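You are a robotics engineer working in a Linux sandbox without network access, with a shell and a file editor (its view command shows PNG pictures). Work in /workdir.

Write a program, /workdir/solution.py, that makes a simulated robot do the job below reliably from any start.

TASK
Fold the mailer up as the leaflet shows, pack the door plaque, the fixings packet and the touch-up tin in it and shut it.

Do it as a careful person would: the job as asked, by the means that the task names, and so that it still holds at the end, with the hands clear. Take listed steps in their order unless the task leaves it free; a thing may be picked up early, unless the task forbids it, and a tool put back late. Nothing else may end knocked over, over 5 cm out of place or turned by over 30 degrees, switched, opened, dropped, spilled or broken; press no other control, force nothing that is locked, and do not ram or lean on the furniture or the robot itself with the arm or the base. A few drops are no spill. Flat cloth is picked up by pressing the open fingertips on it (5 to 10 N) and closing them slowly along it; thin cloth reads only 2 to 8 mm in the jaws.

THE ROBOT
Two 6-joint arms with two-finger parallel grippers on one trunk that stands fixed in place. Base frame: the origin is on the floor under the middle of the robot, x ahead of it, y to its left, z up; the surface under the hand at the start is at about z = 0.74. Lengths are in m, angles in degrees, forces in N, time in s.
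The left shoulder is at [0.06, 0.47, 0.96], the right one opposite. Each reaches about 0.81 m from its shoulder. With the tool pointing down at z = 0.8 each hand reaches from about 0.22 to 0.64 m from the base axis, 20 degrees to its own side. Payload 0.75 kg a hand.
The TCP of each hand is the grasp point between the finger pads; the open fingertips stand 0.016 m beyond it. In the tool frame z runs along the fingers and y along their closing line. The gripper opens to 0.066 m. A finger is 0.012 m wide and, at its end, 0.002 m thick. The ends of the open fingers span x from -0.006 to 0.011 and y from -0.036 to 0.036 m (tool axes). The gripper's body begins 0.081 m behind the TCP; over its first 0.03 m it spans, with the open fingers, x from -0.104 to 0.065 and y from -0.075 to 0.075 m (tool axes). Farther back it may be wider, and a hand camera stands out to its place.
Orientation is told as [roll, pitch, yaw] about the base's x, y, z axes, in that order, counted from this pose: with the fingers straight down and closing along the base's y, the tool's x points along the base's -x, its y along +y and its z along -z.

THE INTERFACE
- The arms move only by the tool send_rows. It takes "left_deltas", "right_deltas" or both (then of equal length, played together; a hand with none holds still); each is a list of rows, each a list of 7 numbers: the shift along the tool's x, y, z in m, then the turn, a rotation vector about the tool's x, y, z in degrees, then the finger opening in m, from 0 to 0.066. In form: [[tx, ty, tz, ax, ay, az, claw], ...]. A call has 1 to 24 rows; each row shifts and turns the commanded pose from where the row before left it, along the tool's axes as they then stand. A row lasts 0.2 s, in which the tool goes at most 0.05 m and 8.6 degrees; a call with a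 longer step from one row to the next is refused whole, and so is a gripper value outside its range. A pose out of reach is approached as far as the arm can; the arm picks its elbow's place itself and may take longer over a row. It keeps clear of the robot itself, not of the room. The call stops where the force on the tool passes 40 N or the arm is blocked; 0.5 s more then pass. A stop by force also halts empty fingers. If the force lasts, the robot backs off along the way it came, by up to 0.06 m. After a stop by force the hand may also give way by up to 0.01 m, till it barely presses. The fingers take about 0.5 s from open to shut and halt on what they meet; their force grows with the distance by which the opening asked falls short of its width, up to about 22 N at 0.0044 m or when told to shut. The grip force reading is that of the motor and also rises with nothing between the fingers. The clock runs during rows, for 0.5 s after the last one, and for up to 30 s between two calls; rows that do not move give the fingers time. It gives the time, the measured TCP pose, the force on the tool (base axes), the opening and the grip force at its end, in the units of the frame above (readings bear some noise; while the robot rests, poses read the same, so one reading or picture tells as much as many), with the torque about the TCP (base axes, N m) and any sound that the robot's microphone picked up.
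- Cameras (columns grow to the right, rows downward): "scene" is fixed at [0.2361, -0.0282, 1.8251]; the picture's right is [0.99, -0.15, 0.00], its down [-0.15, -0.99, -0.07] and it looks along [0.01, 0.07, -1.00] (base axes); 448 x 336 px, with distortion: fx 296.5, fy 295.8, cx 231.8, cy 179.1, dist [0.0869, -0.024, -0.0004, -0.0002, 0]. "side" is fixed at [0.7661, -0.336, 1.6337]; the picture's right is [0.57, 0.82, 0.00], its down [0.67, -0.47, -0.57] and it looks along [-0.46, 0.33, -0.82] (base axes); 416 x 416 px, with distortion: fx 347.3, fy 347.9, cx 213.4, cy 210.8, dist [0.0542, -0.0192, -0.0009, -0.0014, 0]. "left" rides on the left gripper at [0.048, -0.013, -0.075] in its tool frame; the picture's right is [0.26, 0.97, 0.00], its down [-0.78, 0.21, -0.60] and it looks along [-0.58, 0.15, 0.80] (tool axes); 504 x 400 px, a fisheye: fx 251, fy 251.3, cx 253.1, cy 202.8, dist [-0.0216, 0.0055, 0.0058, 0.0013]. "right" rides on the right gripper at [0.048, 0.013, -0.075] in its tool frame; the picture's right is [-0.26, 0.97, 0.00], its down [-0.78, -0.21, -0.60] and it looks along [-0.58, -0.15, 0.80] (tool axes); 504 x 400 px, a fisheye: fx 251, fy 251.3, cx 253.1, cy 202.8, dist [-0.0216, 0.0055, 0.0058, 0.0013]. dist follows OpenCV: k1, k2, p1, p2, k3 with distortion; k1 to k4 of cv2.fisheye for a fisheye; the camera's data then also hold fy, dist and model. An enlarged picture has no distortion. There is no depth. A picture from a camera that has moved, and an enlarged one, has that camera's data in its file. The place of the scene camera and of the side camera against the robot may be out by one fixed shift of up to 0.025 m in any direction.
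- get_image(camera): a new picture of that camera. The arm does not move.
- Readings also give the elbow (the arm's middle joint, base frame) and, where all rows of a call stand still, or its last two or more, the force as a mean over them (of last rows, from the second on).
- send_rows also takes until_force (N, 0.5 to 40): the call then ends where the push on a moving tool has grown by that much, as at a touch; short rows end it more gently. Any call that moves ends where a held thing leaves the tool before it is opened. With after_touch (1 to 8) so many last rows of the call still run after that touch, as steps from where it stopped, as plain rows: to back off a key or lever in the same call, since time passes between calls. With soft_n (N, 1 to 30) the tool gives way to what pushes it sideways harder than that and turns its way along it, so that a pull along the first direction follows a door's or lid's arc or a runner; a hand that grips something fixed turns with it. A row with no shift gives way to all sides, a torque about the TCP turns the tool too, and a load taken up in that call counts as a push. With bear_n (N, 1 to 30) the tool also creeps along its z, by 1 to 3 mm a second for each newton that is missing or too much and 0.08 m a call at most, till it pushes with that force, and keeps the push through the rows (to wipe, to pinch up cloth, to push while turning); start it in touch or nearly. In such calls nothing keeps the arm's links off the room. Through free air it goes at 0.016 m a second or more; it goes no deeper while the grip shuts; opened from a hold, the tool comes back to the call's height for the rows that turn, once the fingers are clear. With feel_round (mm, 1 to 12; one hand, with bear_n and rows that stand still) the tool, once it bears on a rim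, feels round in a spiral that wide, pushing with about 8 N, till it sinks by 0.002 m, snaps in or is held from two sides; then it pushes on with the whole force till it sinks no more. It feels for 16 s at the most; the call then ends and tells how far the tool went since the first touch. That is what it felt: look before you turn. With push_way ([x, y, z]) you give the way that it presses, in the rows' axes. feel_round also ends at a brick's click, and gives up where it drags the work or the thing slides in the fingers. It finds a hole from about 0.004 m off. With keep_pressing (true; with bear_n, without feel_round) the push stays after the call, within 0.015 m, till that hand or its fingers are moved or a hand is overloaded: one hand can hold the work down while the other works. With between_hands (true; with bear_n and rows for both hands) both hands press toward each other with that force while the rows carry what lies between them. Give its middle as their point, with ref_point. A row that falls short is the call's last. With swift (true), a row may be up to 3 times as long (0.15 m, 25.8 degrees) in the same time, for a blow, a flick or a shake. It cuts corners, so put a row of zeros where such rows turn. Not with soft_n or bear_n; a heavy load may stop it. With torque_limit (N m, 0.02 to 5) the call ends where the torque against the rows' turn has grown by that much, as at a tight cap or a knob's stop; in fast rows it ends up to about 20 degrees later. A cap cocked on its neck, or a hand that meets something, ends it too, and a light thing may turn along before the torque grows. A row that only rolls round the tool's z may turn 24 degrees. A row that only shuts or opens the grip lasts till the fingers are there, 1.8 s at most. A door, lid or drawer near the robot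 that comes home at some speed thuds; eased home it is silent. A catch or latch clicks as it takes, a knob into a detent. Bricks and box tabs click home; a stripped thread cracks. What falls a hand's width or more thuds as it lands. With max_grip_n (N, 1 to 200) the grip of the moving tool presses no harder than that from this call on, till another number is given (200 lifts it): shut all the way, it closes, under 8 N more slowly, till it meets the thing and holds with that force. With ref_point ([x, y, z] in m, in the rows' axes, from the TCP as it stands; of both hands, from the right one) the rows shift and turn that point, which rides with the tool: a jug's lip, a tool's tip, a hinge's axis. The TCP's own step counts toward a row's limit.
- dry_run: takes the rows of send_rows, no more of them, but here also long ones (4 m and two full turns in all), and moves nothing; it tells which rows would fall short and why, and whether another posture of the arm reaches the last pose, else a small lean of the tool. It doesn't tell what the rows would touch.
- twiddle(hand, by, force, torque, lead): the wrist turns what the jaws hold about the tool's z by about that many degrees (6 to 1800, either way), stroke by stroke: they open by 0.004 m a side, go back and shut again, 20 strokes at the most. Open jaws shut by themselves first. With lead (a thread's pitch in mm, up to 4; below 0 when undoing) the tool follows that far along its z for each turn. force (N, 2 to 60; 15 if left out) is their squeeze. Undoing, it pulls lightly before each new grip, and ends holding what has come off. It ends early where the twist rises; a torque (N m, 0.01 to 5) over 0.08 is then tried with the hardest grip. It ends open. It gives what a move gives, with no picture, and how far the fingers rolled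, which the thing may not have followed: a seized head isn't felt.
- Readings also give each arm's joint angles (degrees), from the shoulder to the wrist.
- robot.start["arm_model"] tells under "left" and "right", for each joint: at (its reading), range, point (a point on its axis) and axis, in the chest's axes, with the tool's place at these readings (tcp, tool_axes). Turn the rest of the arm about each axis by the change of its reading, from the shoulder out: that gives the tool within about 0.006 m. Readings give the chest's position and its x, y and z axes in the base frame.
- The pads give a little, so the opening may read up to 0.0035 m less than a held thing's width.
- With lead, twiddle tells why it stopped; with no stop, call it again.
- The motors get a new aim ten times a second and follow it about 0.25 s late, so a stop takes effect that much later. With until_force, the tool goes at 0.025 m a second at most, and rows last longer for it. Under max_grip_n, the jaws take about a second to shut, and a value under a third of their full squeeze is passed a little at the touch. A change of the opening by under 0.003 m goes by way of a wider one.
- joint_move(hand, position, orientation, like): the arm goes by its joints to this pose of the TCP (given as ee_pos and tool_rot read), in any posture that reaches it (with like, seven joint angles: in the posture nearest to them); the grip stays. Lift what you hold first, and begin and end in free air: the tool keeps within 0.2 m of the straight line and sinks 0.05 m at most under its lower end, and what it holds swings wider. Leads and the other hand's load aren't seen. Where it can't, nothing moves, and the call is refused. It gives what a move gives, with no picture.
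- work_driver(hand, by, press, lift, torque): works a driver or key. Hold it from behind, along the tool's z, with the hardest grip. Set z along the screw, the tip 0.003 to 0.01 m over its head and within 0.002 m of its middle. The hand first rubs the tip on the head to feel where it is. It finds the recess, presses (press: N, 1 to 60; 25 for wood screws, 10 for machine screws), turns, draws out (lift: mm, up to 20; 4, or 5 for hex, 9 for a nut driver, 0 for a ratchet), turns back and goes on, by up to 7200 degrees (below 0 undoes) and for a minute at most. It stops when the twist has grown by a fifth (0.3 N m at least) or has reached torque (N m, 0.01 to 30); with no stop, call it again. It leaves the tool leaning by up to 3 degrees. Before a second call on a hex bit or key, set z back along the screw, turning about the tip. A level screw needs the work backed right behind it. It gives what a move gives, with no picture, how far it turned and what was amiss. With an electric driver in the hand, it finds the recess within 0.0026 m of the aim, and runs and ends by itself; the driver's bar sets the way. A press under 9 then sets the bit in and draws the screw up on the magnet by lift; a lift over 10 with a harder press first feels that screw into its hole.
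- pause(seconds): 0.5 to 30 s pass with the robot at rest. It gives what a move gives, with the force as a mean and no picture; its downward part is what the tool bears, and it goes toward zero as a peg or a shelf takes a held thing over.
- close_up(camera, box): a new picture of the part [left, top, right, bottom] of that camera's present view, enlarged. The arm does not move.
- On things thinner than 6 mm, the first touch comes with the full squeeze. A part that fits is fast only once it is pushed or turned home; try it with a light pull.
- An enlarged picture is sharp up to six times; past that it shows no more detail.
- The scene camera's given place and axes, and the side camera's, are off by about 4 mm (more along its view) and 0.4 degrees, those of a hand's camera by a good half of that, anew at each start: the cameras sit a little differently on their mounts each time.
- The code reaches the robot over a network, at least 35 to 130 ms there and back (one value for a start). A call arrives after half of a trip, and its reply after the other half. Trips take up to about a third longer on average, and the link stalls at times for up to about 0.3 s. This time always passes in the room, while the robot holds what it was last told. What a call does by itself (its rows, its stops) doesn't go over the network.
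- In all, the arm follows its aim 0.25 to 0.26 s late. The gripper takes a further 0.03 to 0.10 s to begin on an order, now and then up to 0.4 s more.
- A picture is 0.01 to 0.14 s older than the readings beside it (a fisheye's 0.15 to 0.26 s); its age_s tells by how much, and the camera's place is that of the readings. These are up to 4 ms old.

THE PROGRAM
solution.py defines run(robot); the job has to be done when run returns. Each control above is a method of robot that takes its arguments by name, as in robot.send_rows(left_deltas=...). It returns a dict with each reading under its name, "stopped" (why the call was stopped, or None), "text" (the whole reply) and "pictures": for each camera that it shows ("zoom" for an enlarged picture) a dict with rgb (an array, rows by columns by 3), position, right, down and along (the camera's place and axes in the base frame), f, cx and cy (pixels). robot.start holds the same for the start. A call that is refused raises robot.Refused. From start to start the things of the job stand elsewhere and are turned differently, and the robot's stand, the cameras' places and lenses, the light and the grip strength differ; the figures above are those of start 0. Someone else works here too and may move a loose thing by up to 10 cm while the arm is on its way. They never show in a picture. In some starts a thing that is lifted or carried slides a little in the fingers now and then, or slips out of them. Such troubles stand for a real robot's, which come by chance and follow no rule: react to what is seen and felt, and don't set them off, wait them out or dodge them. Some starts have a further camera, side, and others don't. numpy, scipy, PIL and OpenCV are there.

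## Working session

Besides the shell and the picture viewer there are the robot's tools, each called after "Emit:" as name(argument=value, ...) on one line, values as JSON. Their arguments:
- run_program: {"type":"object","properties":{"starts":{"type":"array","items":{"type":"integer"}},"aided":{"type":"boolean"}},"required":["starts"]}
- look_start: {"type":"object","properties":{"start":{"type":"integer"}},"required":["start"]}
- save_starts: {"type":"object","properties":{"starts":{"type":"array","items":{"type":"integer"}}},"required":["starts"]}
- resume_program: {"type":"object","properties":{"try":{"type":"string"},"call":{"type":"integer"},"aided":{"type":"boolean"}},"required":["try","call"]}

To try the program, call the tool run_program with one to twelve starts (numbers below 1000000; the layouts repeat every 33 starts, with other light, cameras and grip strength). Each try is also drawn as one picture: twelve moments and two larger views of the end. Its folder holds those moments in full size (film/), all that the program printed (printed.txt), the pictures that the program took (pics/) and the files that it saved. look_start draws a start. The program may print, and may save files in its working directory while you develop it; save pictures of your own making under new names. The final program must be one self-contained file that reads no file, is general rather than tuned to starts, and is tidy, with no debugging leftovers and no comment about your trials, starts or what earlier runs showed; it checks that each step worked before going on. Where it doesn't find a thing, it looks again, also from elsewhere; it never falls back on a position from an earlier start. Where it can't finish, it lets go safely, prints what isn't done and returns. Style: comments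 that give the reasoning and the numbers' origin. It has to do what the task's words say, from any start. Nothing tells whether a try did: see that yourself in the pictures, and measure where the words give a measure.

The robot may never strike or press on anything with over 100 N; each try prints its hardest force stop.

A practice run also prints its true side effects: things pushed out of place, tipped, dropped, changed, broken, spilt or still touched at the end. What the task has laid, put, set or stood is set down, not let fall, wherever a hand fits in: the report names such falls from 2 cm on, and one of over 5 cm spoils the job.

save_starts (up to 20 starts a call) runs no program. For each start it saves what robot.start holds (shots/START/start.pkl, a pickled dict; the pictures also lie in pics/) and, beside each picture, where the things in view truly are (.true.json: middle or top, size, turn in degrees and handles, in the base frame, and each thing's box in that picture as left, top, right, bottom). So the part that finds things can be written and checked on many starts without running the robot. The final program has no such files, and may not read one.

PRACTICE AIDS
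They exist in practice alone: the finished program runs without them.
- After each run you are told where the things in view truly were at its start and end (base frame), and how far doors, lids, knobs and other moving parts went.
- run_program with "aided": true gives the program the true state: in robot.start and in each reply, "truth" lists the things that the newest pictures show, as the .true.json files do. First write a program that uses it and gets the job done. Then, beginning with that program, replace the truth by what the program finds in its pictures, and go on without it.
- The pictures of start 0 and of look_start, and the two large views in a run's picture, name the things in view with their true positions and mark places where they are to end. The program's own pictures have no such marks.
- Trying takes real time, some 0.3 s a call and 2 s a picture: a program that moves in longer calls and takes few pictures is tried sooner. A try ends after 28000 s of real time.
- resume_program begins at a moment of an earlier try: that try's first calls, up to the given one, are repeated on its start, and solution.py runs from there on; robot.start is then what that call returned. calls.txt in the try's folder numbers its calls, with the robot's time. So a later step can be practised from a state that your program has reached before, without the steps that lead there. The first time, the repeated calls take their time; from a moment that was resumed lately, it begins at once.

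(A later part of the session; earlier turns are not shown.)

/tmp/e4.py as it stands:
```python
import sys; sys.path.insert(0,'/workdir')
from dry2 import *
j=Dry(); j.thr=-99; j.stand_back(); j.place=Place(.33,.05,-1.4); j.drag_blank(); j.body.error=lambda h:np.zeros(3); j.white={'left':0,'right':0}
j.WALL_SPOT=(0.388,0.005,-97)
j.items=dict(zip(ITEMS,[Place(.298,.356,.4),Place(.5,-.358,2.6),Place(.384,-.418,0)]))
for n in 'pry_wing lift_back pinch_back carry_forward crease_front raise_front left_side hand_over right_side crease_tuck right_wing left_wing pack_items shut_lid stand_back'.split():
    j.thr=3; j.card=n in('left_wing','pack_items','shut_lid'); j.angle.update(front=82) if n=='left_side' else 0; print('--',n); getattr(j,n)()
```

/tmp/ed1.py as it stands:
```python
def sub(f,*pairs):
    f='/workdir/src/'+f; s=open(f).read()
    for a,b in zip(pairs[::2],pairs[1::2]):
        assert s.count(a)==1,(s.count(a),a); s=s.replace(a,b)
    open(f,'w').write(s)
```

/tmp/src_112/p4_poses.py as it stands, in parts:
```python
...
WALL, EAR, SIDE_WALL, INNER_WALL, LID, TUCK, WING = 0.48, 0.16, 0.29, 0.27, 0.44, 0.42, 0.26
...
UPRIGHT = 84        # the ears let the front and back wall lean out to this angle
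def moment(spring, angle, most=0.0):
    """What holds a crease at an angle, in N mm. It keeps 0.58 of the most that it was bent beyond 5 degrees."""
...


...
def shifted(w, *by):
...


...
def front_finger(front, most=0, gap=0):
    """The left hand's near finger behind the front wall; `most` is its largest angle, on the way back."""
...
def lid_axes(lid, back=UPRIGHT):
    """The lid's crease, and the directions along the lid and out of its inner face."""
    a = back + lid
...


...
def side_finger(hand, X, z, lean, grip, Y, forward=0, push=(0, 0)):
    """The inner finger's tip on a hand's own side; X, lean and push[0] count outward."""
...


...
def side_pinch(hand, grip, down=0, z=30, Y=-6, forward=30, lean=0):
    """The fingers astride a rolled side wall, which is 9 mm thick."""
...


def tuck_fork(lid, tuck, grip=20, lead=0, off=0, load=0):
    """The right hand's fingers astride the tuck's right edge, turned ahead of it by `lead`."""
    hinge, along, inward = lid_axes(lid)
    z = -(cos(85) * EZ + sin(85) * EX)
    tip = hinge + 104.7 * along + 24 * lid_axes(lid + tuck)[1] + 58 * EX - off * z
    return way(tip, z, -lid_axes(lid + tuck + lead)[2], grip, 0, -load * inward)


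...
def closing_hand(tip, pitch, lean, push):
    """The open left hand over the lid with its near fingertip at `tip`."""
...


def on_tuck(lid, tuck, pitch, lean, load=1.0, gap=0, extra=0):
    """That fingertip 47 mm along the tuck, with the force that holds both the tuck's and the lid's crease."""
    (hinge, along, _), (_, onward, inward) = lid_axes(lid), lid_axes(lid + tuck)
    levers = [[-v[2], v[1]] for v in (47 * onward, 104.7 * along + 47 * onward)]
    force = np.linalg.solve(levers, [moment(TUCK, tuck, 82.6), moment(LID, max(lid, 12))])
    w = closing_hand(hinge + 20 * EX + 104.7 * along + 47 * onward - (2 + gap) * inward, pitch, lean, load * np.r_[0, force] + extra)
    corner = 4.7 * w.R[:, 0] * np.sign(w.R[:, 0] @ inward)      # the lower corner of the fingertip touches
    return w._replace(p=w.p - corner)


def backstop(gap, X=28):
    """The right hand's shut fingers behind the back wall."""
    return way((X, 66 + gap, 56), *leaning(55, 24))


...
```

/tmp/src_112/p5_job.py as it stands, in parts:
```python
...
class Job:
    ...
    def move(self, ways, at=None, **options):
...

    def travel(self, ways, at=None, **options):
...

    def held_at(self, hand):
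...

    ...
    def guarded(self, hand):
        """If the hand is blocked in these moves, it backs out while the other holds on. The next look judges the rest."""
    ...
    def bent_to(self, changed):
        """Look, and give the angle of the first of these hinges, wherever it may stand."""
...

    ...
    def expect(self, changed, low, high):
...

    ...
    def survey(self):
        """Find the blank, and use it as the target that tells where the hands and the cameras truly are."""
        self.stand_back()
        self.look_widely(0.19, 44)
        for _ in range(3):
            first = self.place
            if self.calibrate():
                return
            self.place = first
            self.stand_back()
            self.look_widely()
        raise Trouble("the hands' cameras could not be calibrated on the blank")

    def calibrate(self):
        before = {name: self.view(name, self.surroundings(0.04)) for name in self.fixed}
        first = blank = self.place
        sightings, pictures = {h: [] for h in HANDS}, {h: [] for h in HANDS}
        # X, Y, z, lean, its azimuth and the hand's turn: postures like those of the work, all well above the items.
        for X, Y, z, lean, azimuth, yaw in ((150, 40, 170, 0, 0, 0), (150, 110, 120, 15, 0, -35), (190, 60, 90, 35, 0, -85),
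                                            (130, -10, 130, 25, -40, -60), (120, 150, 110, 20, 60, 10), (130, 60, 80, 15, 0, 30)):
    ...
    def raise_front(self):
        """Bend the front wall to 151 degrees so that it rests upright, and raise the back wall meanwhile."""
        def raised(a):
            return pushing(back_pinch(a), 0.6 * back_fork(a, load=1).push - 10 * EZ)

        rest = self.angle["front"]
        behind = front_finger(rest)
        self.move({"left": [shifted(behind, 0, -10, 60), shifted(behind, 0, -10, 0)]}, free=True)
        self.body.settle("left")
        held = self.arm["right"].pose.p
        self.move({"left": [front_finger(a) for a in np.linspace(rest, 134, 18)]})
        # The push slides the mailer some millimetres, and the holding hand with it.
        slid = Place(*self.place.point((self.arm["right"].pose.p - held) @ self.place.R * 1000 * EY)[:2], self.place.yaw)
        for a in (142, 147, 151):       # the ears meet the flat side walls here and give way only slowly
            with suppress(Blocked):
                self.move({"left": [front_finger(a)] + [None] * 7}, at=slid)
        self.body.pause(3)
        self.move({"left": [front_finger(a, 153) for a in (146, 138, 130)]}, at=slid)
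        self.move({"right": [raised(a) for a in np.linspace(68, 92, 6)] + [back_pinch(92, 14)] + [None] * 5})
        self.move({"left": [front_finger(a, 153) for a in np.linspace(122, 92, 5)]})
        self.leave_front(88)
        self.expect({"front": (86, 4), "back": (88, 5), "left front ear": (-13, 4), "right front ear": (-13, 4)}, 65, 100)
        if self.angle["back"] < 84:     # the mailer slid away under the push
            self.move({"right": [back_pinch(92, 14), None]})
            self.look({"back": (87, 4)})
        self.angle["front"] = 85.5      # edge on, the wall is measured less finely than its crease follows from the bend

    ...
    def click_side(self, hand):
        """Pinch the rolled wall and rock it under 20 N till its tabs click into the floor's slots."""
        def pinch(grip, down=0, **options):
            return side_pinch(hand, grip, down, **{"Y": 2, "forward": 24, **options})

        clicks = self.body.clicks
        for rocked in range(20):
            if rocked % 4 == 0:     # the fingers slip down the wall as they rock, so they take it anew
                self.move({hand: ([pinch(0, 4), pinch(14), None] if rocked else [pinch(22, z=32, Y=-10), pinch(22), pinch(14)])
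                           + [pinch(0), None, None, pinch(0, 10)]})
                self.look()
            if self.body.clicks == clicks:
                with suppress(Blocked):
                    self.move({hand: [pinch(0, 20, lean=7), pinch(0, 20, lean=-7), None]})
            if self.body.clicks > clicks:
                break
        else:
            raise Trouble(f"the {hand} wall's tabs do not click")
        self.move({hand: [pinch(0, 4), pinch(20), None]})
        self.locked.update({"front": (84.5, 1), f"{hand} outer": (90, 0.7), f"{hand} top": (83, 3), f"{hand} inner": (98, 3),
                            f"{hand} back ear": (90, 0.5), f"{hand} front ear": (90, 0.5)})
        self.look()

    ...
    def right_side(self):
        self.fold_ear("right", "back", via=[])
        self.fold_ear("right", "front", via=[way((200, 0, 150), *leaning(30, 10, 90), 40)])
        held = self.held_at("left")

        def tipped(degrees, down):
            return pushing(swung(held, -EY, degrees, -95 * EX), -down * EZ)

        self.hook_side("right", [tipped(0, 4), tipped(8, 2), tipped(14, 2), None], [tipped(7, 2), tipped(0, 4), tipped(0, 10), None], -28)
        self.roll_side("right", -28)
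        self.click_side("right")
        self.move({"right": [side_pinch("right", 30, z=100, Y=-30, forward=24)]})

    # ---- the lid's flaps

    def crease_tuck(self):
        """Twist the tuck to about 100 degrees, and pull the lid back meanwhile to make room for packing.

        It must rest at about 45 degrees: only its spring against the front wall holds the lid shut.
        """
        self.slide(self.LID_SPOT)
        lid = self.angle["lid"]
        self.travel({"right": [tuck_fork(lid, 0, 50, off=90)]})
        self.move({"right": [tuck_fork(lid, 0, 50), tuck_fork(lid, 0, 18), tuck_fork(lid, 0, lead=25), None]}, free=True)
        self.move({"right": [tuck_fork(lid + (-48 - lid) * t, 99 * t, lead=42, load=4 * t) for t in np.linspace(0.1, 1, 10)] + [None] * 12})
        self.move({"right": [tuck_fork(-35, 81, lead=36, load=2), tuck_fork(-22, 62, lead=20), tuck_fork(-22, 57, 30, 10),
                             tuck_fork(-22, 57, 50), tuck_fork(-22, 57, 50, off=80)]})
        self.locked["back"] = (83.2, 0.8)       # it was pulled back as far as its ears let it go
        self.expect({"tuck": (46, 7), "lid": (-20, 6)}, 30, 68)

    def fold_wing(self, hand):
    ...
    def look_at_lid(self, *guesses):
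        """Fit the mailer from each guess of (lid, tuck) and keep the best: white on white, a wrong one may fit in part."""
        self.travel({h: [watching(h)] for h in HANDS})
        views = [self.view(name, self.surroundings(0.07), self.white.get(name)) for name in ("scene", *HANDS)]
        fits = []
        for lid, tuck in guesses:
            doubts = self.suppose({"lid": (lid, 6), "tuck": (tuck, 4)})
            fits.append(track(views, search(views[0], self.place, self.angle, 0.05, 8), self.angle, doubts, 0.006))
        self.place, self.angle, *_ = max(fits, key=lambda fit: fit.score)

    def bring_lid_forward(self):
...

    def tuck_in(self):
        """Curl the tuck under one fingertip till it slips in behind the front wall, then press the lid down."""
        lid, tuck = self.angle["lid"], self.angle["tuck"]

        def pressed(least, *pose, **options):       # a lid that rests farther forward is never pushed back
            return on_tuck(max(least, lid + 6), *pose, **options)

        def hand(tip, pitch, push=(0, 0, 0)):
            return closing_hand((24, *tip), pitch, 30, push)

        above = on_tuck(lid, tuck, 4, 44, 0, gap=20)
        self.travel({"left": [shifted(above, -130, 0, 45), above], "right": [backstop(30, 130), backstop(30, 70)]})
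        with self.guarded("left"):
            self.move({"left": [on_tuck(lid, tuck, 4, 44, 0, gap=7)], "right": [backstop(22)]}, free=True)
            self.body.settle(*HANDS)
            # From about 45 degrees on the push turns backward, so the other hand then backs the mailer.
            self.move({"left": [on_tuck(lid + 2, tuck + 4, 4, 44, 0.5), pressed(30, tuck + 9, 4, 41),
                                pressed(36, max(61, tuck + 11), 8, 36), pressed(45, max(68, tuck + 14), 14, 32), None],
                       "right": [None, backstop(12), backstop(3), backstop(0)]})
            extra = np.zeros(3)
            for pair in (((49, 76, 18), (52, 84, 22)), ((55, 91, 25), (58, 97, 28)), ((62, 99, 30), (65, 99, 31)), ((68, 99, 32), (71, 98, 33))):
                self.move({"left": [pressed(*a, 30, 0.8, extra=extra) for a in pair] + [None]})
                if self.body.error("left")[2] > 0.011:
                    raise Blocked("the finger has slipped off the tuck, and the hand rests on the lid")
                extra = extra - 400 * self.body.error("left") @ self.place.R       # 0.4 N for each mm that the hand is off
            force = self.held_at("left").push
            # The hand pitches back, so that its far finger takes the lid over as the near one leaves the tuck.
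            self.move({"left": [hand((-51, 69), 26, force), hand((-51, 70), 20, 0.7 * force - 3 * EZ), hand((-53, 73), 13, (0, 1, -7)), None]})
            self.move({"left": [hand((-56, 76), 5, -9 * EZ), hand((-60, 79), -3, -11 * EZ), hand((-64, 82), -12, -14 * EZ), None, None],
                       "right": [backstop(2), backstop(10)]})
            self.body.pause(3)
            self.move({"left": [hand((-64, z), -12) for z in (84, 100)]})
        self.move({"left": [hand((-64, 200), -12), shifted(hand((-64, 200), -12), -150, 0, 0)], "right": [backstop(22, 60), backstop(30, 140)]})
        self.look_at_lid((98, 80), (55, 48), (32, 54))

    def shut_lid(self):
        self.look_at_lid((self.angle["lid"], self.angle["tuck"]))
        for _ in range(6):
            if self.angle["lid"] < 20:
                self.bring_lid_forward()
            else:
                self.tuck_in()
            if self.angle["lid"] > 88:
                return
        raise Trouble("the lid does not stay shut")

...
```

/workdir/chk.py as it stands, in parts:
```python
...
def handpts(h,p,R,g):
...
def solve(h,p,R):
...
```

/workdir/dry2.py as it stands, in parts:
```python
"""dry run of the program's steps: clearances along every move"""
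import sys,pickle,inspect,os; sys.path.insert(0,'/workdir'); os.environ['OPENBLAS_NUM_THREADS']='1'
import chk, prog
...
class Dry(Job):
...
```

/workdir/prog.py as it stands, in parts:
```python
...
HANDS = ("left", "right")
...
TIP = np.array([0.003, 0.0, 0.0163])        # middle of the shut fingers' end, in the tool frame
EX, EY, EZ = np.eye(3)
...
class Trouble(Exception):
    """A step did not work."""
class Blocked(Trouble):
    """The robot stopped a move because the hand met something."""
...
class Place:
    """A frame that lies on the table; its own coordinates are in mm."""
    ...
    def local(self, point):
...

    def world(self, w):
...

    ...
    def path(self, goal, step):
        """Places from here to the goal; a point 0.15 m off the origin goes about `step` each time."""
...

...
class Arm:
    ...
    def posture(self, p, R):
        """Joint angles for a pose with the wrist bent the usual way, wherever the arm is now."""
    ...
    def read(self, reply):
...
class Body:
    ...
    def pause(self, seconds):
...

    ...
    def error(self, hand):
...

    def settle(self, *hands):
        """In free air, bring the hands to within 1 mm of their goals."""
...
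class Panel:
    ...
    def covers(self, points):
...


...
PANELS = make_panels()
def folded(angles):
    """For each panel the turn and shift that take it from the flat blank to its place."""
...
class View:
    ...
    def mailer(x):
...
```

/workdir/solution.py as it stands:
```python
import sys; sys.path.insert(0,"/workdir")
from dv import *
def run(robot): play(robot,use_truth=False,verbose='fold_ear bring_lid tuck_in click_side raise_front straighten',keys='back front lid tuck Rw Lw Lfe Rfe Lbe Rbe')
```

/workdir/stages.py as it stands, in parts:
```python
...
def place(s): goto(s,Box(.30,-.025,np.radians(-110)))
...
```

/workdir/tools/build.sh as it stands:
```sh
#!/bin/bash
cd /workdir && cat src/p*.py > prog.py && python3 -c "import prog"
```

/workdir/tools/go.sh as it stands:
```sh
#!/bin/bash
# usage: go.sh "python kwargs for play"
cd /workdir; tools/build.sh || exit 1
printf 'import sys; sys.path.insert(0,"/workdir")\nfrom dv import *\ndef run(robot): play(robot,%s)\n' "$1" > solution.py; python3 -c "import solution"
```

```bash
cd /workdir; grep -h ">> roll_side" runs/112_start*/log.txt | cut -c1-150 | head -4; cat > /tmp/ed11.py <<'E'
exec(open('/tmp/ed1.py').read())
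sub('p5_job.py',
'''        for a in (142, 147, 151):       # the ears meet the flat side walls here and give way only slowly
            with suppress(Blocked):
                self.move({"left": [front_finger(a)] + [None] * 7}, at=slid)
        self.body.pause(3)
''','''        for a in (142, 147):        # the ears meet the flat side walls here and give way only slowly
            with suppress(Blocked):
                self.move({"left": [front_finger(a)] + [None] * 7}, at=slid)
        self.body.pause(2)
''',
'"right front ear": (-13, 4)}, 65, 100)','"right front ear": (-13, 4)}, 65, 110)',
'''        self.locked.update({"front": (84.5, 1), f"{hand} outer"''','''        self.locked.update({"front": (88, 3.5), f"{hand} outer"''',
'''        self.move({"right": [side_pinch("right", 30, z=100, Y=-30, forward=24)]})
''','''        self.move({"right": [side_pinch("right", 30, z=100, Y=-30, forward=24)]})
        self.spread_front()

    def spread_front(self):
        """Lean the front wall out as far as its ears let it; friction keeps it there. That gives the tuck 7 mm more room."""
        with self.guarded("right"):
            self.move({"right": [inside_front(24, 90), inside_front(18, 50)]})
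            self.move({"right": [inside_front(8), inside_front(0), inside_front(0, force=5)] + [None] * 5 + [inside_front(18)]}, step=0.005)
        self.move({"right": [inside_front(24, 100)]})
        self.locked["front"] = (83.7, 1)
''',
'''        lid = self.angle["lid"]
        self.travel({"right": [tuck_fork(lid, 0, 50, off=90)]})
        self.move({"right": [tuck_fork(lid, 0, 50), tuck_fork(lid, 0, 18), tuck_fork(lid, 0, lead=25), None]}, free=True)
        self.move({"right": [tuck_fork(lid + (-48 - lid) * t, 99 * t, lead=42, load=4 * t) for t in np.linspace(0.1, 1, 10)] + [None] * 12})
        self.move({"right": [tuck_fork(-35, 81, lead=36, load=2), tuck_fork(-22, 62, lead=20), tuck_fork(-22, 57, 30, 10),
                             tuck_fork(-22, 57, 50), tuck_fork(-22, 57, 50, off=80)]})
        self.locked["back"] = (83.2, 0.8)       # it was pulled back as far as its ears let it go
        self.expect({"tuck": (46, 7), "lid": (-20, 6)}, 30, 68)
''','''        for _ in range(3):
            lid, tuck = self.angle["lid"], self.angle.get("tuck", 0)
            self.travel({"right": [tuck_fork(lid, tuck, 50, off=90)]})
            with self.guarded("right"):
                self.move({"right": [tuck_fork(lid, tuck, 50), tuck_fork(lid, tuck, 18), tuck_fork(lid, tuck, lead=25), None]}, free=True)
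                self.move({"right": [tuck_fork(lid + (-48 - lid) * t, tuck + (99 - tuck) * t, lead=42, load=4 * t)
                                     for t in np.linspace(0.1, 1, 10)] + [None] * 12})
                self.move({"right": [tuck_fork(-35, 81, lead=36, load=2), tuck_fork(-22, 62, lead=20), tuck_fork(-22, 57, 30, 10),
                                     tuck_fork(-22, 57, 50)]})
            self.move({"right": [tuck_fork(-22, 57, 50, off=80)]})
            self.locked["back"] = (83.2, 0.8)       # it was pulled back as far as its ears let it go
            if self.bent_to({"tuck": (46, 7), "lid": (-20, 6)}) > 32:
                return
        raise Trouble("the tuck does not stay folded in")
''',
'''        self.place, self.angle, *_ = max(fits, key=lambda fit: fit.score)
''','''        # The shut lid's plain top fits almost any picture in part, so it counts only if it wins clearly.
        self.place, self.angle, *_ = max(fits, key=lambda fit: fit.score - 25 * (fit.angles["lid"] > 80))
''')
s=open('/workdir/src/p5_job.py').read()
a=s.index('    def tuck_in(self):'); b=s.index('    def shut_lid(self):')
s=s[:a]+'''    def tuck_in(self):
        """Curl the tuck under one fingertip till it slips in behind the front wall, then press the lid down."""
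        lid, tuck = self.angle["lid"], self.angle["tuck"]

        def pressed(least, *pose, **options):       # a lid that rests farther forward is never pushed back
            return on_tuck(max(least, lid + 6), *pose, **options)

        def hand(tip, pitch, push=(0, 0, 0)):
            return closing_hand((24, *tip), pitch, 18, push)

        above = on_tuck(lid, tuck, 44, 0, gap=20)
        self.travel({"left": [shifted(above, -130, 0, 45), above], "right": [backstop(30, 130), backstop(30, 70)]})
        with self.guarded("left"):
            self.move({"left": [on_tuck(lid, tuck, 44, 0, gap=7)], "right": [backstop(22)]}, free=True)
            self.body.settle(*HANDS)
            # From about 45 degrees on the push turns backward, so the other hand then backs the mailer.
            self.move({"left": [on_tuck(lid + 2, tuck + 4, 44, 0.5), pressed(30, tuck + 9, 41),
                                pressed(36, max(61, tuck + 11), 35), pressed(45, max(68, tuck + 14), 28), None],
                       "right": [None, backstop(12), backstop(3), backstop(0)]})
            extra = np.zeros(3)
            for pair in (((49, 76, 24), (52, 84, 21)), ((55, 91, 19), (58, 97, 18)), ((62, 99, 18), (65, 99, 18)), ((69, 99, 18), (73, 98, 18))):
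                self.move({"left": [pressed(*a, 0.8, extra=extra) for a in pair] + [None]})
                if self.body.error("left")[2] > 0.011:
                    raise Blocked("the finger has slipped off the tuck, and the hand rests on the lid")
                extra = extra - 400 * self.body.error("left") @ self.place.R       # 0.4 N for each mm that the hand is off
            force = self.held_at("left").push
            # The hand pitches back, so that its far finger takes the lid over as the near one leaves the tuck.
            self.move({"left": [hand((-48, 67), 14, force - 2 * EZ), hand((-51, 69), 7, 0.5 * force - 5 * EZ), hand((-54, 73), 2, -7 * EZ), None]})
            if self.body.error("left")[2] > 0.008:      # pressed home like this, the lid would be creased too far to try again
                raise Blocked("the tuck stands on the front wall")
            self.move({"left": [hand((-58, 78), -5, -10 * EZ), hand((-64, 82), -12, -14 * EZ), None, None], "right": [backstop(2), backstop(10)]})
            self.body.pause(3)
            self.move({"left": [hand((-64, z), -12) for z in (84, 100)]})
        clear = closing_hand((24, -64, 200), -12, 30, (0, 0, 0))
        self.move({"left": [clear, shifted(clear, -150, 0, 0)], "right": [backstop(22, 60), backstop(30, 140)]})
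        self.look_at_lid((98, 80), (57, 10), (55, 48), (32, 54))

'''+s[b:]
open('/workdir/src/p5_job.py','w').write(s)
s=open('/workdir/src/p4_poses.py').read()
a=s.index('def on_tuck('); b=s.index('def backstop(')
s=s[:a]+'''def on_tuck(lid, tuck, lean, load=1.0, gap=0, extra=0):
    """That fingertip on the tuck, with the force that holds both the tuck's and the lid's crease.

    The far fingertip follows just above the lid, so that the lid cannot spring back under the near one.
    """
    (hinge, along, under), (_, onward, inward) = lid_axes(lid), lid_axes(lid + tuck)
    r = np.interp(lid, [45, 60], [47, 43])
    levers = [[-v[2], v[1]] for v in (r * onward, 104.7 * along + r * onward)]
    force = np.linalg.solve(levers, [moment(TUCK, tuck, 82.6), moment(LID, max(lid, 12))])
    near = 104.7 * along + r * onward - (2 + gap) * inward
    pitch = max(4, UPRIGHT + lid - 180 + np.degrees(np.arcsin((near @ under + 4) / 66)))
    w = closing_hand(hinge + near + 20 * EX, pitch, lean, load * np.r_[0, force] + extra)
    corner = 4.7 * w.R[:, 0] * np.sign(w.R[:, 0] @ inward)      # the lower corner of the fingertip touches
    return w._replace(p=w.p - corner)


'''+s[b:]
s=s.replace('''def tuck_fork(''','''def inside_front(gap, z=50, force=0):
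    """The right hand's shut fingers in the front right corner, `gap` short of the front wall when that leans out."""
    return side_finger("right", 60, z, 10, 0, -47 + gap, 14)._replace(push=-force * EY)


def tuck_fork(''')
open('/workdir/src/p4_poses.py','w').write(s)
E
python3 /tmp/ed11.py && tools/build.sh; cat > /tmp/e6.py <<'E'
import sys; sys.path.insert(0,'/workdir')
from dry2 import *
P=Place(.367,0,-np.pi/2); j=Dry(); nf=2*len(chk.FING)
def rep(w,lid,tuck):
    g=P.world(w); W=P.local(chk.handpts('left',g.p,g.R,g.grip)); pl=folded(dict(back=84,lid=lid,tuck=tuck)); out=[]
    for S in (W[nf:],W[:nf//2],W[nf//2:nf]):
      for k in('lid','tuck'):
        R,t=pl[k]; L=(S-t)@R; ok=PANELS[k].covers(L); out.append(min(99,(-L[ok,2]).min(initial=99)-1.5))
    q=j.arm['left'].posture(g.p,g.R); near,far=(w.p+w.R@(1000*TIP+[0,s*33,0]) for s in(-1,1))
    print(lid,tuck,near,far,np.array(out),np.degrees(q),w.push)
for lid,tuck,lean in((32,48,44),(36,61,35),(45,68,28),(49,76,24),(52,84,21),(55,91,19),(58,97,18),(62,99,18),(65,99,18),(69,99,18),(73,98,18)): rep(on_tuck(lid,tuck,lean),lid,tuck)
for tip,p,lid,tuck in(((-48,67),14,78,95),((-51,69),7,84,90),((-54,73),2,88,86),((-58,78),-5,92,84),((-64,82),-12,99,79)): rep(closing_hand((24,*tip),p,18,np.zeros(3)),lid,tuck)
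# spread
L=P.world(side_pinch('left',0)); WL=P.local(chk.handpts('left',L.p,L.R,.007))
for gap,z in((24,90),(18,50),(0,50)):
    g=P.world(inside_front(gap,z)); W=P.local(chk.handpts('right',g.p,g.R,0)); low=W[(W[:,2]<67)]
    print(gap,z,len(low) and (low[:,1].min(),low[:,0].max()),cKDTree(WL).query(W)[0].min(),np.degrees(j.arm['right'].posture(g.p,g.R)),W[:,1].max())
E
python3 /tmp/e6.py; sed -n 6,13p chk.py
```

```text
   >> roll_side:1658 303.6 ['stopped in row 11 (left hand): the held thing left the tool; the commanded pose is now the measured one']
   >> roll_side:1658 396.8 ['stopped in row 8 (right hand): the held thing left the tool; the commanded pose is now the measured one']
   >> roll_side:1658 350.9 ['stopped in row 11 (left hand): the held thing left the tool; the commanded pose is now the measured one']
   >> roll_side:1658 444.8 ['stopped in row 8 (right hand): the held thing left the tool; the commanded pose is now the measured one']
32 48 [ 23. -30. 178.] [ 23.  36. 183.] [98. 24. 98. 81. 98. -0.] [ 49.  26.  89.  45.  36. -73.] [ 0. -1. -0.]
36 61 [ 24. -39. 161.] [ 24.  27. 165.] [98. 34. 18. 98. 98.  0.] [ 52.  28.  84.  28.  40. -57.] [ 0.  1. -2.]
45 68 [ 24. -51. 138.] [ 24.  15. 142.] [98. 36. 10. 98. 98.  1.] [ 55.  31.  82.  18.  43. -47.] [ 0.  2. -3.]
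49 76 [ 24. -52. 124.] [ 24.  14. 129.] [98. 35.  6. 98. 98.  1.] [ 56.  33.  79.  14.  46. -42.] [ 0.  4. -4.]
52 84 [ 24. -50. 113.] [ 24.  15. 118.] [79. 37.  3. 98. 98.  1.] [ 57.  36.  76.  11.  49. -40.] [ 0.  5. -4.]
55 91 [ 24. -48. 104.] [ 24.  17. 111.] [75. 38.  3. 98. 98.  1.] [ 58.  37.  75.   7.  49. -37.] [ 0.  6. -4.]
58 97 [ 24. -46.  96.] [ 24.  19. 105.] [ 71.  76.   3. -52. -46.   1.] [ 58.  37.  76.   4.  48. -35.] [ 0.  6. -4.]
62 99 [ 24. -46.  88.] [ 24.  18. 101.] [ 67.  80.   3. -54. -46.   1.] [ 60.  37.  78.  -0.  44. -32.] [ 0.  7. -3.]
65 99 [ 24. -47.  82.] [24. 17. 98.] [ 67.  80.   3. -54. -46.   1.] [ 61.  36.  80.  -5.  41. -29.] [ 0.  7. -3.]
69 99 [ 24. -48.  75.] [24. 15. 95.] [ 67.  80.   3. -54. -46.   1.] [ 62.  36.  83. -11.  37. -23.] [ 0.  7. -3.]
73 98 [ 24. -49.  67.] [24. 12. 92.] [ 67.  81.   3. -54. -46.   1.] [ 64.  36.  86. -20.  34. -15.] [ 0.  7. -2.]
78 95 [ 24. -48.  67.] [24. 16. 83.] [ 32.  98.  -0. -61. -37.  -0.] [ 61.  38.  81.  -5.  39. -28.] [0. 0. 0.]
84 90 [ 24. -51.  69.] [24. 15. 77.] [ 41.  98.  -2. -61.  98.   3.] [ 59.  40.  77.   5.  44. -36.] [0. 0. 0.]
88 86 [ 24. -54.  73.] [24. 12. 75.] [49. 98. -1. 98. 98.  7.] [ 57.  41.  74.  11.  49. -39.] [0. 0. 0.]
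92 84 [ 24. -58.  78.] [24.  8. 72.] [59. 98. -1. 98. 98. 15.] [ 55.  43.  70.  17.  56. -42.] [0. 0. 0.]
99 79 [ 24. -64.  82.] [24.  1. 68.] [67. 98.  2. 98. 98. 98.] [ 54.  46.  66.  23.  62. -44.] [0. 0. 0.]
24 90 0 43.68329688002455 [ 58.  27.  96. -10.  42.  66.] 56.55687658288499
18 50 (np.float64(-44.00966832960824), np.float64(75.48526343374424)) 20.762544782322568 [ 59.  31.  98. -12.  36.  68.] 50.55687658288498
0 50 (np.float64(-62.00966832960825), np.float64(75.48526343374424)) 22.08957684242455 [ 61.  30. 101. -13.  35.  71.] 32.55687658288497
    g=[np.linspace(a,b,max(2,int((b-a)/d)+1)) for a,b in(x,y,z)]
    P=np.stack(np.meshgrid(*g),-1).reshape(-1,3)
    on=np.any([(P[:,i]==g[i][0])|(P[:,i]==g[i][-1]) for i in range(3)],0); return P[on]
def finger():
    P=[]
    for h in np.r_[0:30:2,30:85:4]:
        w=np.interp(h,[0,46,60,85],[4.7,19.5,27,27]); cx=np.interp(h,[0,46],[3,1.5])
        yi=np.interp(h,[0,60,85],[0,6,6]); yo=np.interp(h,[0,47,55,85],[2.1,24,25.5,25.5]); wo=np.interp(h,[0,31,60,85],[4.7,12,20,20])
```

```bash
cd /workdir; python3 /tmp/e4.py 2>&1 | sed -n '/right_side/,$p' | cut -c1-150 | head -50; tools/go.sh "use_truth=False,verbose='fold_ear bring_lid tuck_in click_side raise_front straighten spread crease_tuck',keys='back front lid tuck Rw Lw Lfe Rfe Lbe Rbe'"
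```

```text
-- right_side
-- crease_tuck
-- right_wing
-- left_wing
left_wing:1793 n=10 Rlid=2@3
fold_wing:1774 n=27 LwingL=0@16 Llid=2@16
fold_wing:1776 n=7 LwingL=0@0 Llid=2@0
left_wing:1796 n=17 Rlid=1@0
-- pack_items
set_down:1394 n=8 Llid=0@5
set_down:1397 n=8 Lfront=0@0 Llid=0@0 Lback=1@0
pack:1458 n=10 LwingL=0@3
set_down:1394 n=7 Rlid=2@5
set_down:1397 n=7 Rlid=2@0
pack:1458 n=10 RwingR=0@4
-- shut_lid
bring_lid_forward:1821 n=26 Ltuck=0@1
tuck_in:1839 n=2 Rforce=0@1
tuck_in:1842 n=6 Ltuck=0@1 Llid=0@4 Rforce=0@0
tuck_in:1847 n=3 Llid=0@0 Ltuck=0@0
tuck_in:1847 n=3 Llid=0@0 Ltuck=0@0
tuck_in:1847 n=3 Llid=0@0 Ltuck=0@0
tuck_in:1847 n=3 Llid=0@0 Ltuck=0@0
tuck_in:1853 n=7 Llid=0@0 Ltuck=0@0
tuck_in:1856 n=6 Lforce=-1@3 Llid=0@0 Ltuck=0@0 Rforce=2@3
tuck_in:1858 n=6 Llid=0@0 Ltuck=0@0 Lforce=1@0
tuck_in:1860 n=10 Llid=0@0 Ltuck=0@0 Lforce=2@0
-- stand_back
```

Emit:
run_program(starts=[99,100,101,102,104,105,106,107,108,109,111,113], aided=true)

```text
start 99: the program ran to its end; ended at 648 s after 411 calls; force stops 0; side effects: none; picture: runs/113_start99/film.png
truly, at the start (base frame, m): mailer middle [0.3, 0.076, 0.741], turned -76.0 degrees; door plaque middle [0.421, 0.374, 0.748], turned 89.0 degrees; mailer inside top [0.304, 0.077, 0.743], turned -76.0 degrees; fixings packet middle [0.468, -0.234, 0.748], turned -146.0 degrees; touch-up tin middle [0.256, -0.315, 0.748], turned 53.0 degrees; mailer back wall middle [0.384, 0.096, 0.741], turned to -0.0 degrees (shut 90.0, open 0.0); mailer left back ear middle [0.356, 0.207, 0.741], turned to 0.0 degrees (shut 90.0, open 0.0); mailer left outer wall middle [0.27, 0.198, 0.741], turned to -0.0 degrees (shut 90.0, open 0.0); mailer left wall top middle [0.262, 0.233,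 0.741], turned to 0.0 degrees (shut 90.0, open 0.0); mailer right inner wall middle [0.347, -0.116, 0.741], turned to 0.0 degrees (shut 90.0, open 0.0); mailer right wall top middle [0.339, -0.081, 0.741], turned to 0.0 degrees (shut 90.0, open 0.0); mailer front wall middle [0.216, 0.055, 0.741], turned to -0.0 degrees (shut 90.0, open 0.0); mailer left front ear middle [0.19, 0.166, 0.741], turned to -0.0 degrees (shut 90.0, open 0.0); mailer lid middle [0.467, 0.117, 0.741], turned to -0.0 degrees (shut 90.0, open 0.0); mailer left lid wing middle [0.441, 0.22, 0.741], turned to 0.0 degrees (shut 90.0, open 0.0); mailer right outer wall middle [0.33, -0.047, 0.741], turned to -0.0 degrees (shut 90.0, open 0.0)
truly, at the end (base frame, m): mailer middle [0.361, 0.005, 0.741], turned -85.0 degrees; door plaque middle [0.362, 0.004, 0.751], turned 96.0 degrees; mailer inside top [0.365, 0.006, 0.743], turned -85.0 degrees; fixings packet middle [0.356, 0.038, 0.767], turned -86.0 degrees; touch-up tin middle [0.368, -0.03, 0.767], turned -126.0 degrees; mailer left wall top middle [0.353, 0.095, 0.807], turned to 85.0 degrees (shut 90.0, open 0.0); mailer right wall top middle [0.369, -0.085, 0.807], turned to 83.3 degrees (shut 90.0, open 0.0); mailer left front ear middle [0.319, 0.092, 0.775], turned to 89.4 degrees (shut 90.0, open 0.0); mailer left outer wall middle [0.353, 0.098, 0.774], turned to 89.5 degrees (shut 90.0, open 0.0); mailer left inner wall middle [0.353, 0.091, 0.775], turned to 94.4 degrees (shut 90.0, open 0.0); mailer right front ear middle [0.335, -0.088, 0.775], turned to 89.4 degrees (shut 90.0, open 0.0); mailer left lid wing middle [0.364, 0.087, 0.78], turned to 92.9 degrees (shut 90.0, open 0.0); mailer left back ear middle [0.387,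 0.098, 0.775], turned to 89.4 degrees (shut 90.0, open 0.0); mailer right outer wall middle [0.369, -0.088, 0.774], turned to 89.5 degrees (shut 90.0, open 0.0); name slat middle [0.31, -0.64, 0.761], turned -90.0 degrees; mailer right inner wall middle [0.369, -0.081, 0.775], turned to 96.0 degrees (shut 90.0, open 0.0)
truly, parts that move: mailer back wall turns from 90 (shut) to 0 (open) degrees: -0 at the start, -0.1 to 89.8 on the way, 83.4 at the end; mailer left back ear turns from 90 (shut) to 0 (open) degrees: 0 at the start, 0 to 156.9 on the way, 89.4 at the end; mailer left outer wall turns from 90 (shut) to 0 (open) degrees: -0 at the start, -0 to 90.4 on the way, 89.5 at the end; mailer left wall top turns from 90 (shut) to 0 (open) degrees: 0 at the start, -0.2 to 99.3 on the way, 85 at the end; mailer right inner wall turns from 90 (shut) to 0 (open) degrees: 0 at the start, 0 to 110.5 on the way, 96 at the end; mailer right wall top turns from 90 (shut) to 0 (open) degrees: 0 at the start, 0 to 86.9 on the way, 83.3 at the end; mailer front wall turns from 90 (shut) to 0 (open) degrees: -0 at the start, -0 to 149.1 on the way, 83.3 at the end; mailer left front ear turns from 90 (shut) to 0 (open) degrees: -0 at the start, -29.6 to 159.6 on the way, 89.4 at the end
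ok

start 100: the program ran to its end; ended at 532 s after 335 calls; force stops 0; side effects: mailer is still touched; picture: runs/113_start100/film.png
truly, at the start (base frame, m): mailer middle [0.383, -0.05, 0.741], turned -109.0 degrees; door plaque middle [0.424, 0.266, 0.748], turned 150.0 degrees; mailer inside top [0.387, -0.052, 0.743], turned -109.0 degrees; fixings packet middle [0.599, -0.337, 0.748], turned 41.0 degrees; touch-up tin middle [0.461, -0.292, 0.748], turned 168.0 degrees; mailer left front ear middle [0.34, 0.085, 0.741], turned to -0.0 degrees (shut 90.0, open 0.0); mailer left outer wall middle [0.424, 0.069, 0.741], turned to -0.0 degrees (shut 90.0, open 0.0); mailer left wall top middle [0.436, 0.102, 0.741], turned to 0.0 degrees (shut 90.0, open 0.0); mailer front wall middle [0.302, -0.022, 0.741], turned to 0.0 degrees (shut 90.0, open 0.0); mailer left inner wall middle [0.448, 0.136, 0.741], turned to 0.0 degrees (shut 90.0, open 0.0); mailer right back ear middle [0.426, -0.186, 0.741], turned to 0.0 degrees (shut 90.0, open 0.0); mailer right wall top middle [0.33, -0.203, 0.741], turned to 0.0 degrees (shut 90.0, open 0.0); mailer right inner wall middle [0.318, -0.236, 0.741], turned to 0.0 degrees (shut 90.0, open 0.0); mailer left back ear middle [0.501, 0.029, 0.741], turned to 0.0 degrees (shut 90.0, open 0.0); mailer right outer wall middle [0.341, -0.169, 0.741], turned to -0.0 degrees (shut 90.0, open 0.0); mailer right lid wing middle [0.51, -0.207, 0.741], turned to 0.0 degrees (shut 90.0, open 0.0)
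truly, at the end (base frame, m): mailer middle [0.369, -0.002, 0.741], turned -91.0 degrees; door plaque middle [0.302, 0.359, 0.748], turned 90.0 degrees; mailer inside top [0.373, -0.002, 0.743], turned -91.0 degrees; fixings packet middle [0.386, -0.443, 0.748], turned 59.0 degrees; touch-up tin middle [0.495, -0.363, 0.748], turned 150.0 degrees; mailer front wall middle [0.312, -0.001, 0.774], turned to 85.5 degrees (shut 90.0, open 0.0); mailer back wall middle [0.427, -0.002, 0.774], turned to 82.9 degrees (shut 90.0, open 0.0); mailer right inner wall middle [0.368, -0.088, 0.776], turned to 101.0 degrees (shut 90.0, open 0.0); mailer right outer wall middle [0.368, -0.095, 0.774], turned to 89.6 degrees (shut 90.0, open 0.0); mailer right front ear middle [0.335, -0.091, 0.774], turned to 89.5 degrees (shut 90.0, open 0.0); mailer right back ear middle [0.402, -0.092, 0.775], turned to 89.4 degrees (shut 90.0, open 0.0); mailer right wall top middle [0.368, -0.092, 0.807], turned to 78.2 degrees (shut 90.0, open 0.0); mailer left inner wall middle [0.37, 0.085, 0.775], turned to 95.8 degrees (shut 90.0, open 0.0); mailer left lid wing middle [0.436, 0.075, 0.863], turned to 101.6 degrees (shut 90.0, open 0.0); mailer left outer wall middle [0.37, 0.092, 0.774], turned to 89.5 degrees (shut 90.0, open 0.0); mailer left front ear middle [0.337, 0.089, 0.774], turned to 89.4 degrees (shut 90.0, open 0.0)
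truly, parts that move: mailer left front ear turns from 90 (shut) to 0 (open) degrees: -0 at the start, -33.9 to 162.5 on the way, 89.4 at the end; mailer left outer wall turns from 90 (shut) to 0 (open) degrees: -0 at the start, -2 to 90.4 on the way, 89.5 at the end; mailer left wall top turns from 90 (shut) to 0 (open) degrees: 0 at the start, 0 to 99 on the way, 83.6 at the end; mailer front wall turns from 90 (shut) to 0 (open) degrees: 0 at the start, 0 to 150.3 on the way, 85.5 at the end; mailer left inner wall turns from 90 (shut) to 0 (open) degrees: 0 at the start, 0 to 99.3 on the way, 95.8 at the end; mailer right back ear turns from 90 (shut) to 0 (open) degrees: 0 at the start, -0.7 to 153.8 on the way, 89.4 at the end; mailer right wall top turns from 90 (shut) to 0 (open) degrees: 0 at the start, 0 to 86.8 on the way, 78.2 at the end; mailer right inner wall turns from 90 (shut) to 0 (open) degrees: 0 at the start, 0 to 110.8 on the way, 101 at the end
FAILED in left_wing: Trouble('the left wing does not stay folded in')

start 101: the program ran to its end; ended at 674 s after 419 calls; force stops 1, the hardest at 40 N; side effects: none; picture: runs/113_start101/film.png
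truly, at the start (base frame, m): mailer middle [0.341, -0.007, 0.741], turned -122.0 degrees; door plaque middle [0.405, 0.362, 0.748], turned -95.0 degrees; mailer inside top [0.344, -0.009, 0.743], turned -122.0 degrees; fixings packet middle [0.349, -0.301, 0.748], turned -12.0 degrees; touch-up tin middle [0.465, -0.303, 0.748], turned -112.0 degrees; mailer left front ear middle [0.329, 0.135, 0.741], turned to -0.0 degrees (shut 90.0, open 0.0); mailer left outer wall middle [0.408, 0.1, 0.741], turned to -0.0 degrees (shut 90.0, open 0.0); mailer left wall top middle [0.427, 0.13, 0.741], turned to 0.0 degrees (shut 90.0, open 0.0); mailer front wall middle [0.268, 0.039, 0.741], turned to 0.0 degrees (shut 90.0, open 0.0); mailer left inner wall middle [0.446, 0.16, 0.741], turned to 0.0 degrees (shut 90.0, open 0.0); mailer left back ear middle [0.473, 0.044, 0.741], turned to 0.0 degrees (shut 90.0, open 0.0); mailer back wall middle [0.414, -0.053, 0.741], turned to -0.0 degrees (shut 90.0, open 0.0); mailer right back ear middle [0.352, -0.149, 0.741], turned to 0.0 degrees (shut 90.0, open 0.0); mailer right front ear middle [0.208, -0.058, 0.741], turned to -0.0 degrees (shut 90.0, open 0.0); mailer right wall top middle [0.254, -0.144, 0.741], turned to 0.0 degrees (shut 90.0, open 0.0); mailer right outer wall middle [0.274, -0.114, 0.741], turned to -0.0 degrees (shut 90.0, open 0.0)
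truly, at the end (base frame, m): mailer middle [0.361, 0.004, 0.741], turned -87.0 degrees; door plaque middle [0.36, 0.009, 0.751], turned -88.0 degrees; mailer inside top [0.365, 0.004, 0.743], turned -87.0 degrees; fixings packet middle [0.358, 0.038, 0.767], turned 93.0 degrees; touch-up tin middle [0.367, -0.031, 0.767], turned 70.0 degrees; mailer left wall top middle [0.356, 0.094, 0.807], turned to 86.7 degrees (shut 90.0, open 0.0); mailer right wall top middle [0.366, -0.086, 0.807], turned to 88.6 degrees (shut 90.0, open 0.0); mailer left front ear middle [0.322, 0.092, 0.775], turned to 89.4 degrees (shut 90.0, open 0.0); mailer left outer wall middle [0.356, 0.097, 0.774], turned to 89.5 degrees (shut 90.0, open 0.0); mailer right front ear middle [0.332, -0.088, 0.775], turned to 89.4 degrees (shut 90.0, open 0.0); mailer left inner wall middle [0.356, 0.09, 0.775], turned to 92.7 degrees (shut 90.0, open 0.0); mailer right outer wall middle [0.366, -0.089, 0.774], turned to 89.5 degrees (shut 90.0, open 0.0); mailer left lid wing middle [0.366, 0.084, 0.78], turned to 95.3 degrees (shut 90.0, open 0.0); mailer left back ear middle [0.389, 0.096, 0.775], turned to 89.4 degrees (shut 90.0, open 0.0); mailer right inner wall middle [0.366, -0.082, 0.775], turned to 90.8 degrees (shut 90.0, open 0.0); mailer right lid wing middle [0.374, -0.076, 0.78], turned to 93.6 degrees (shut 90.0, open 0.0)
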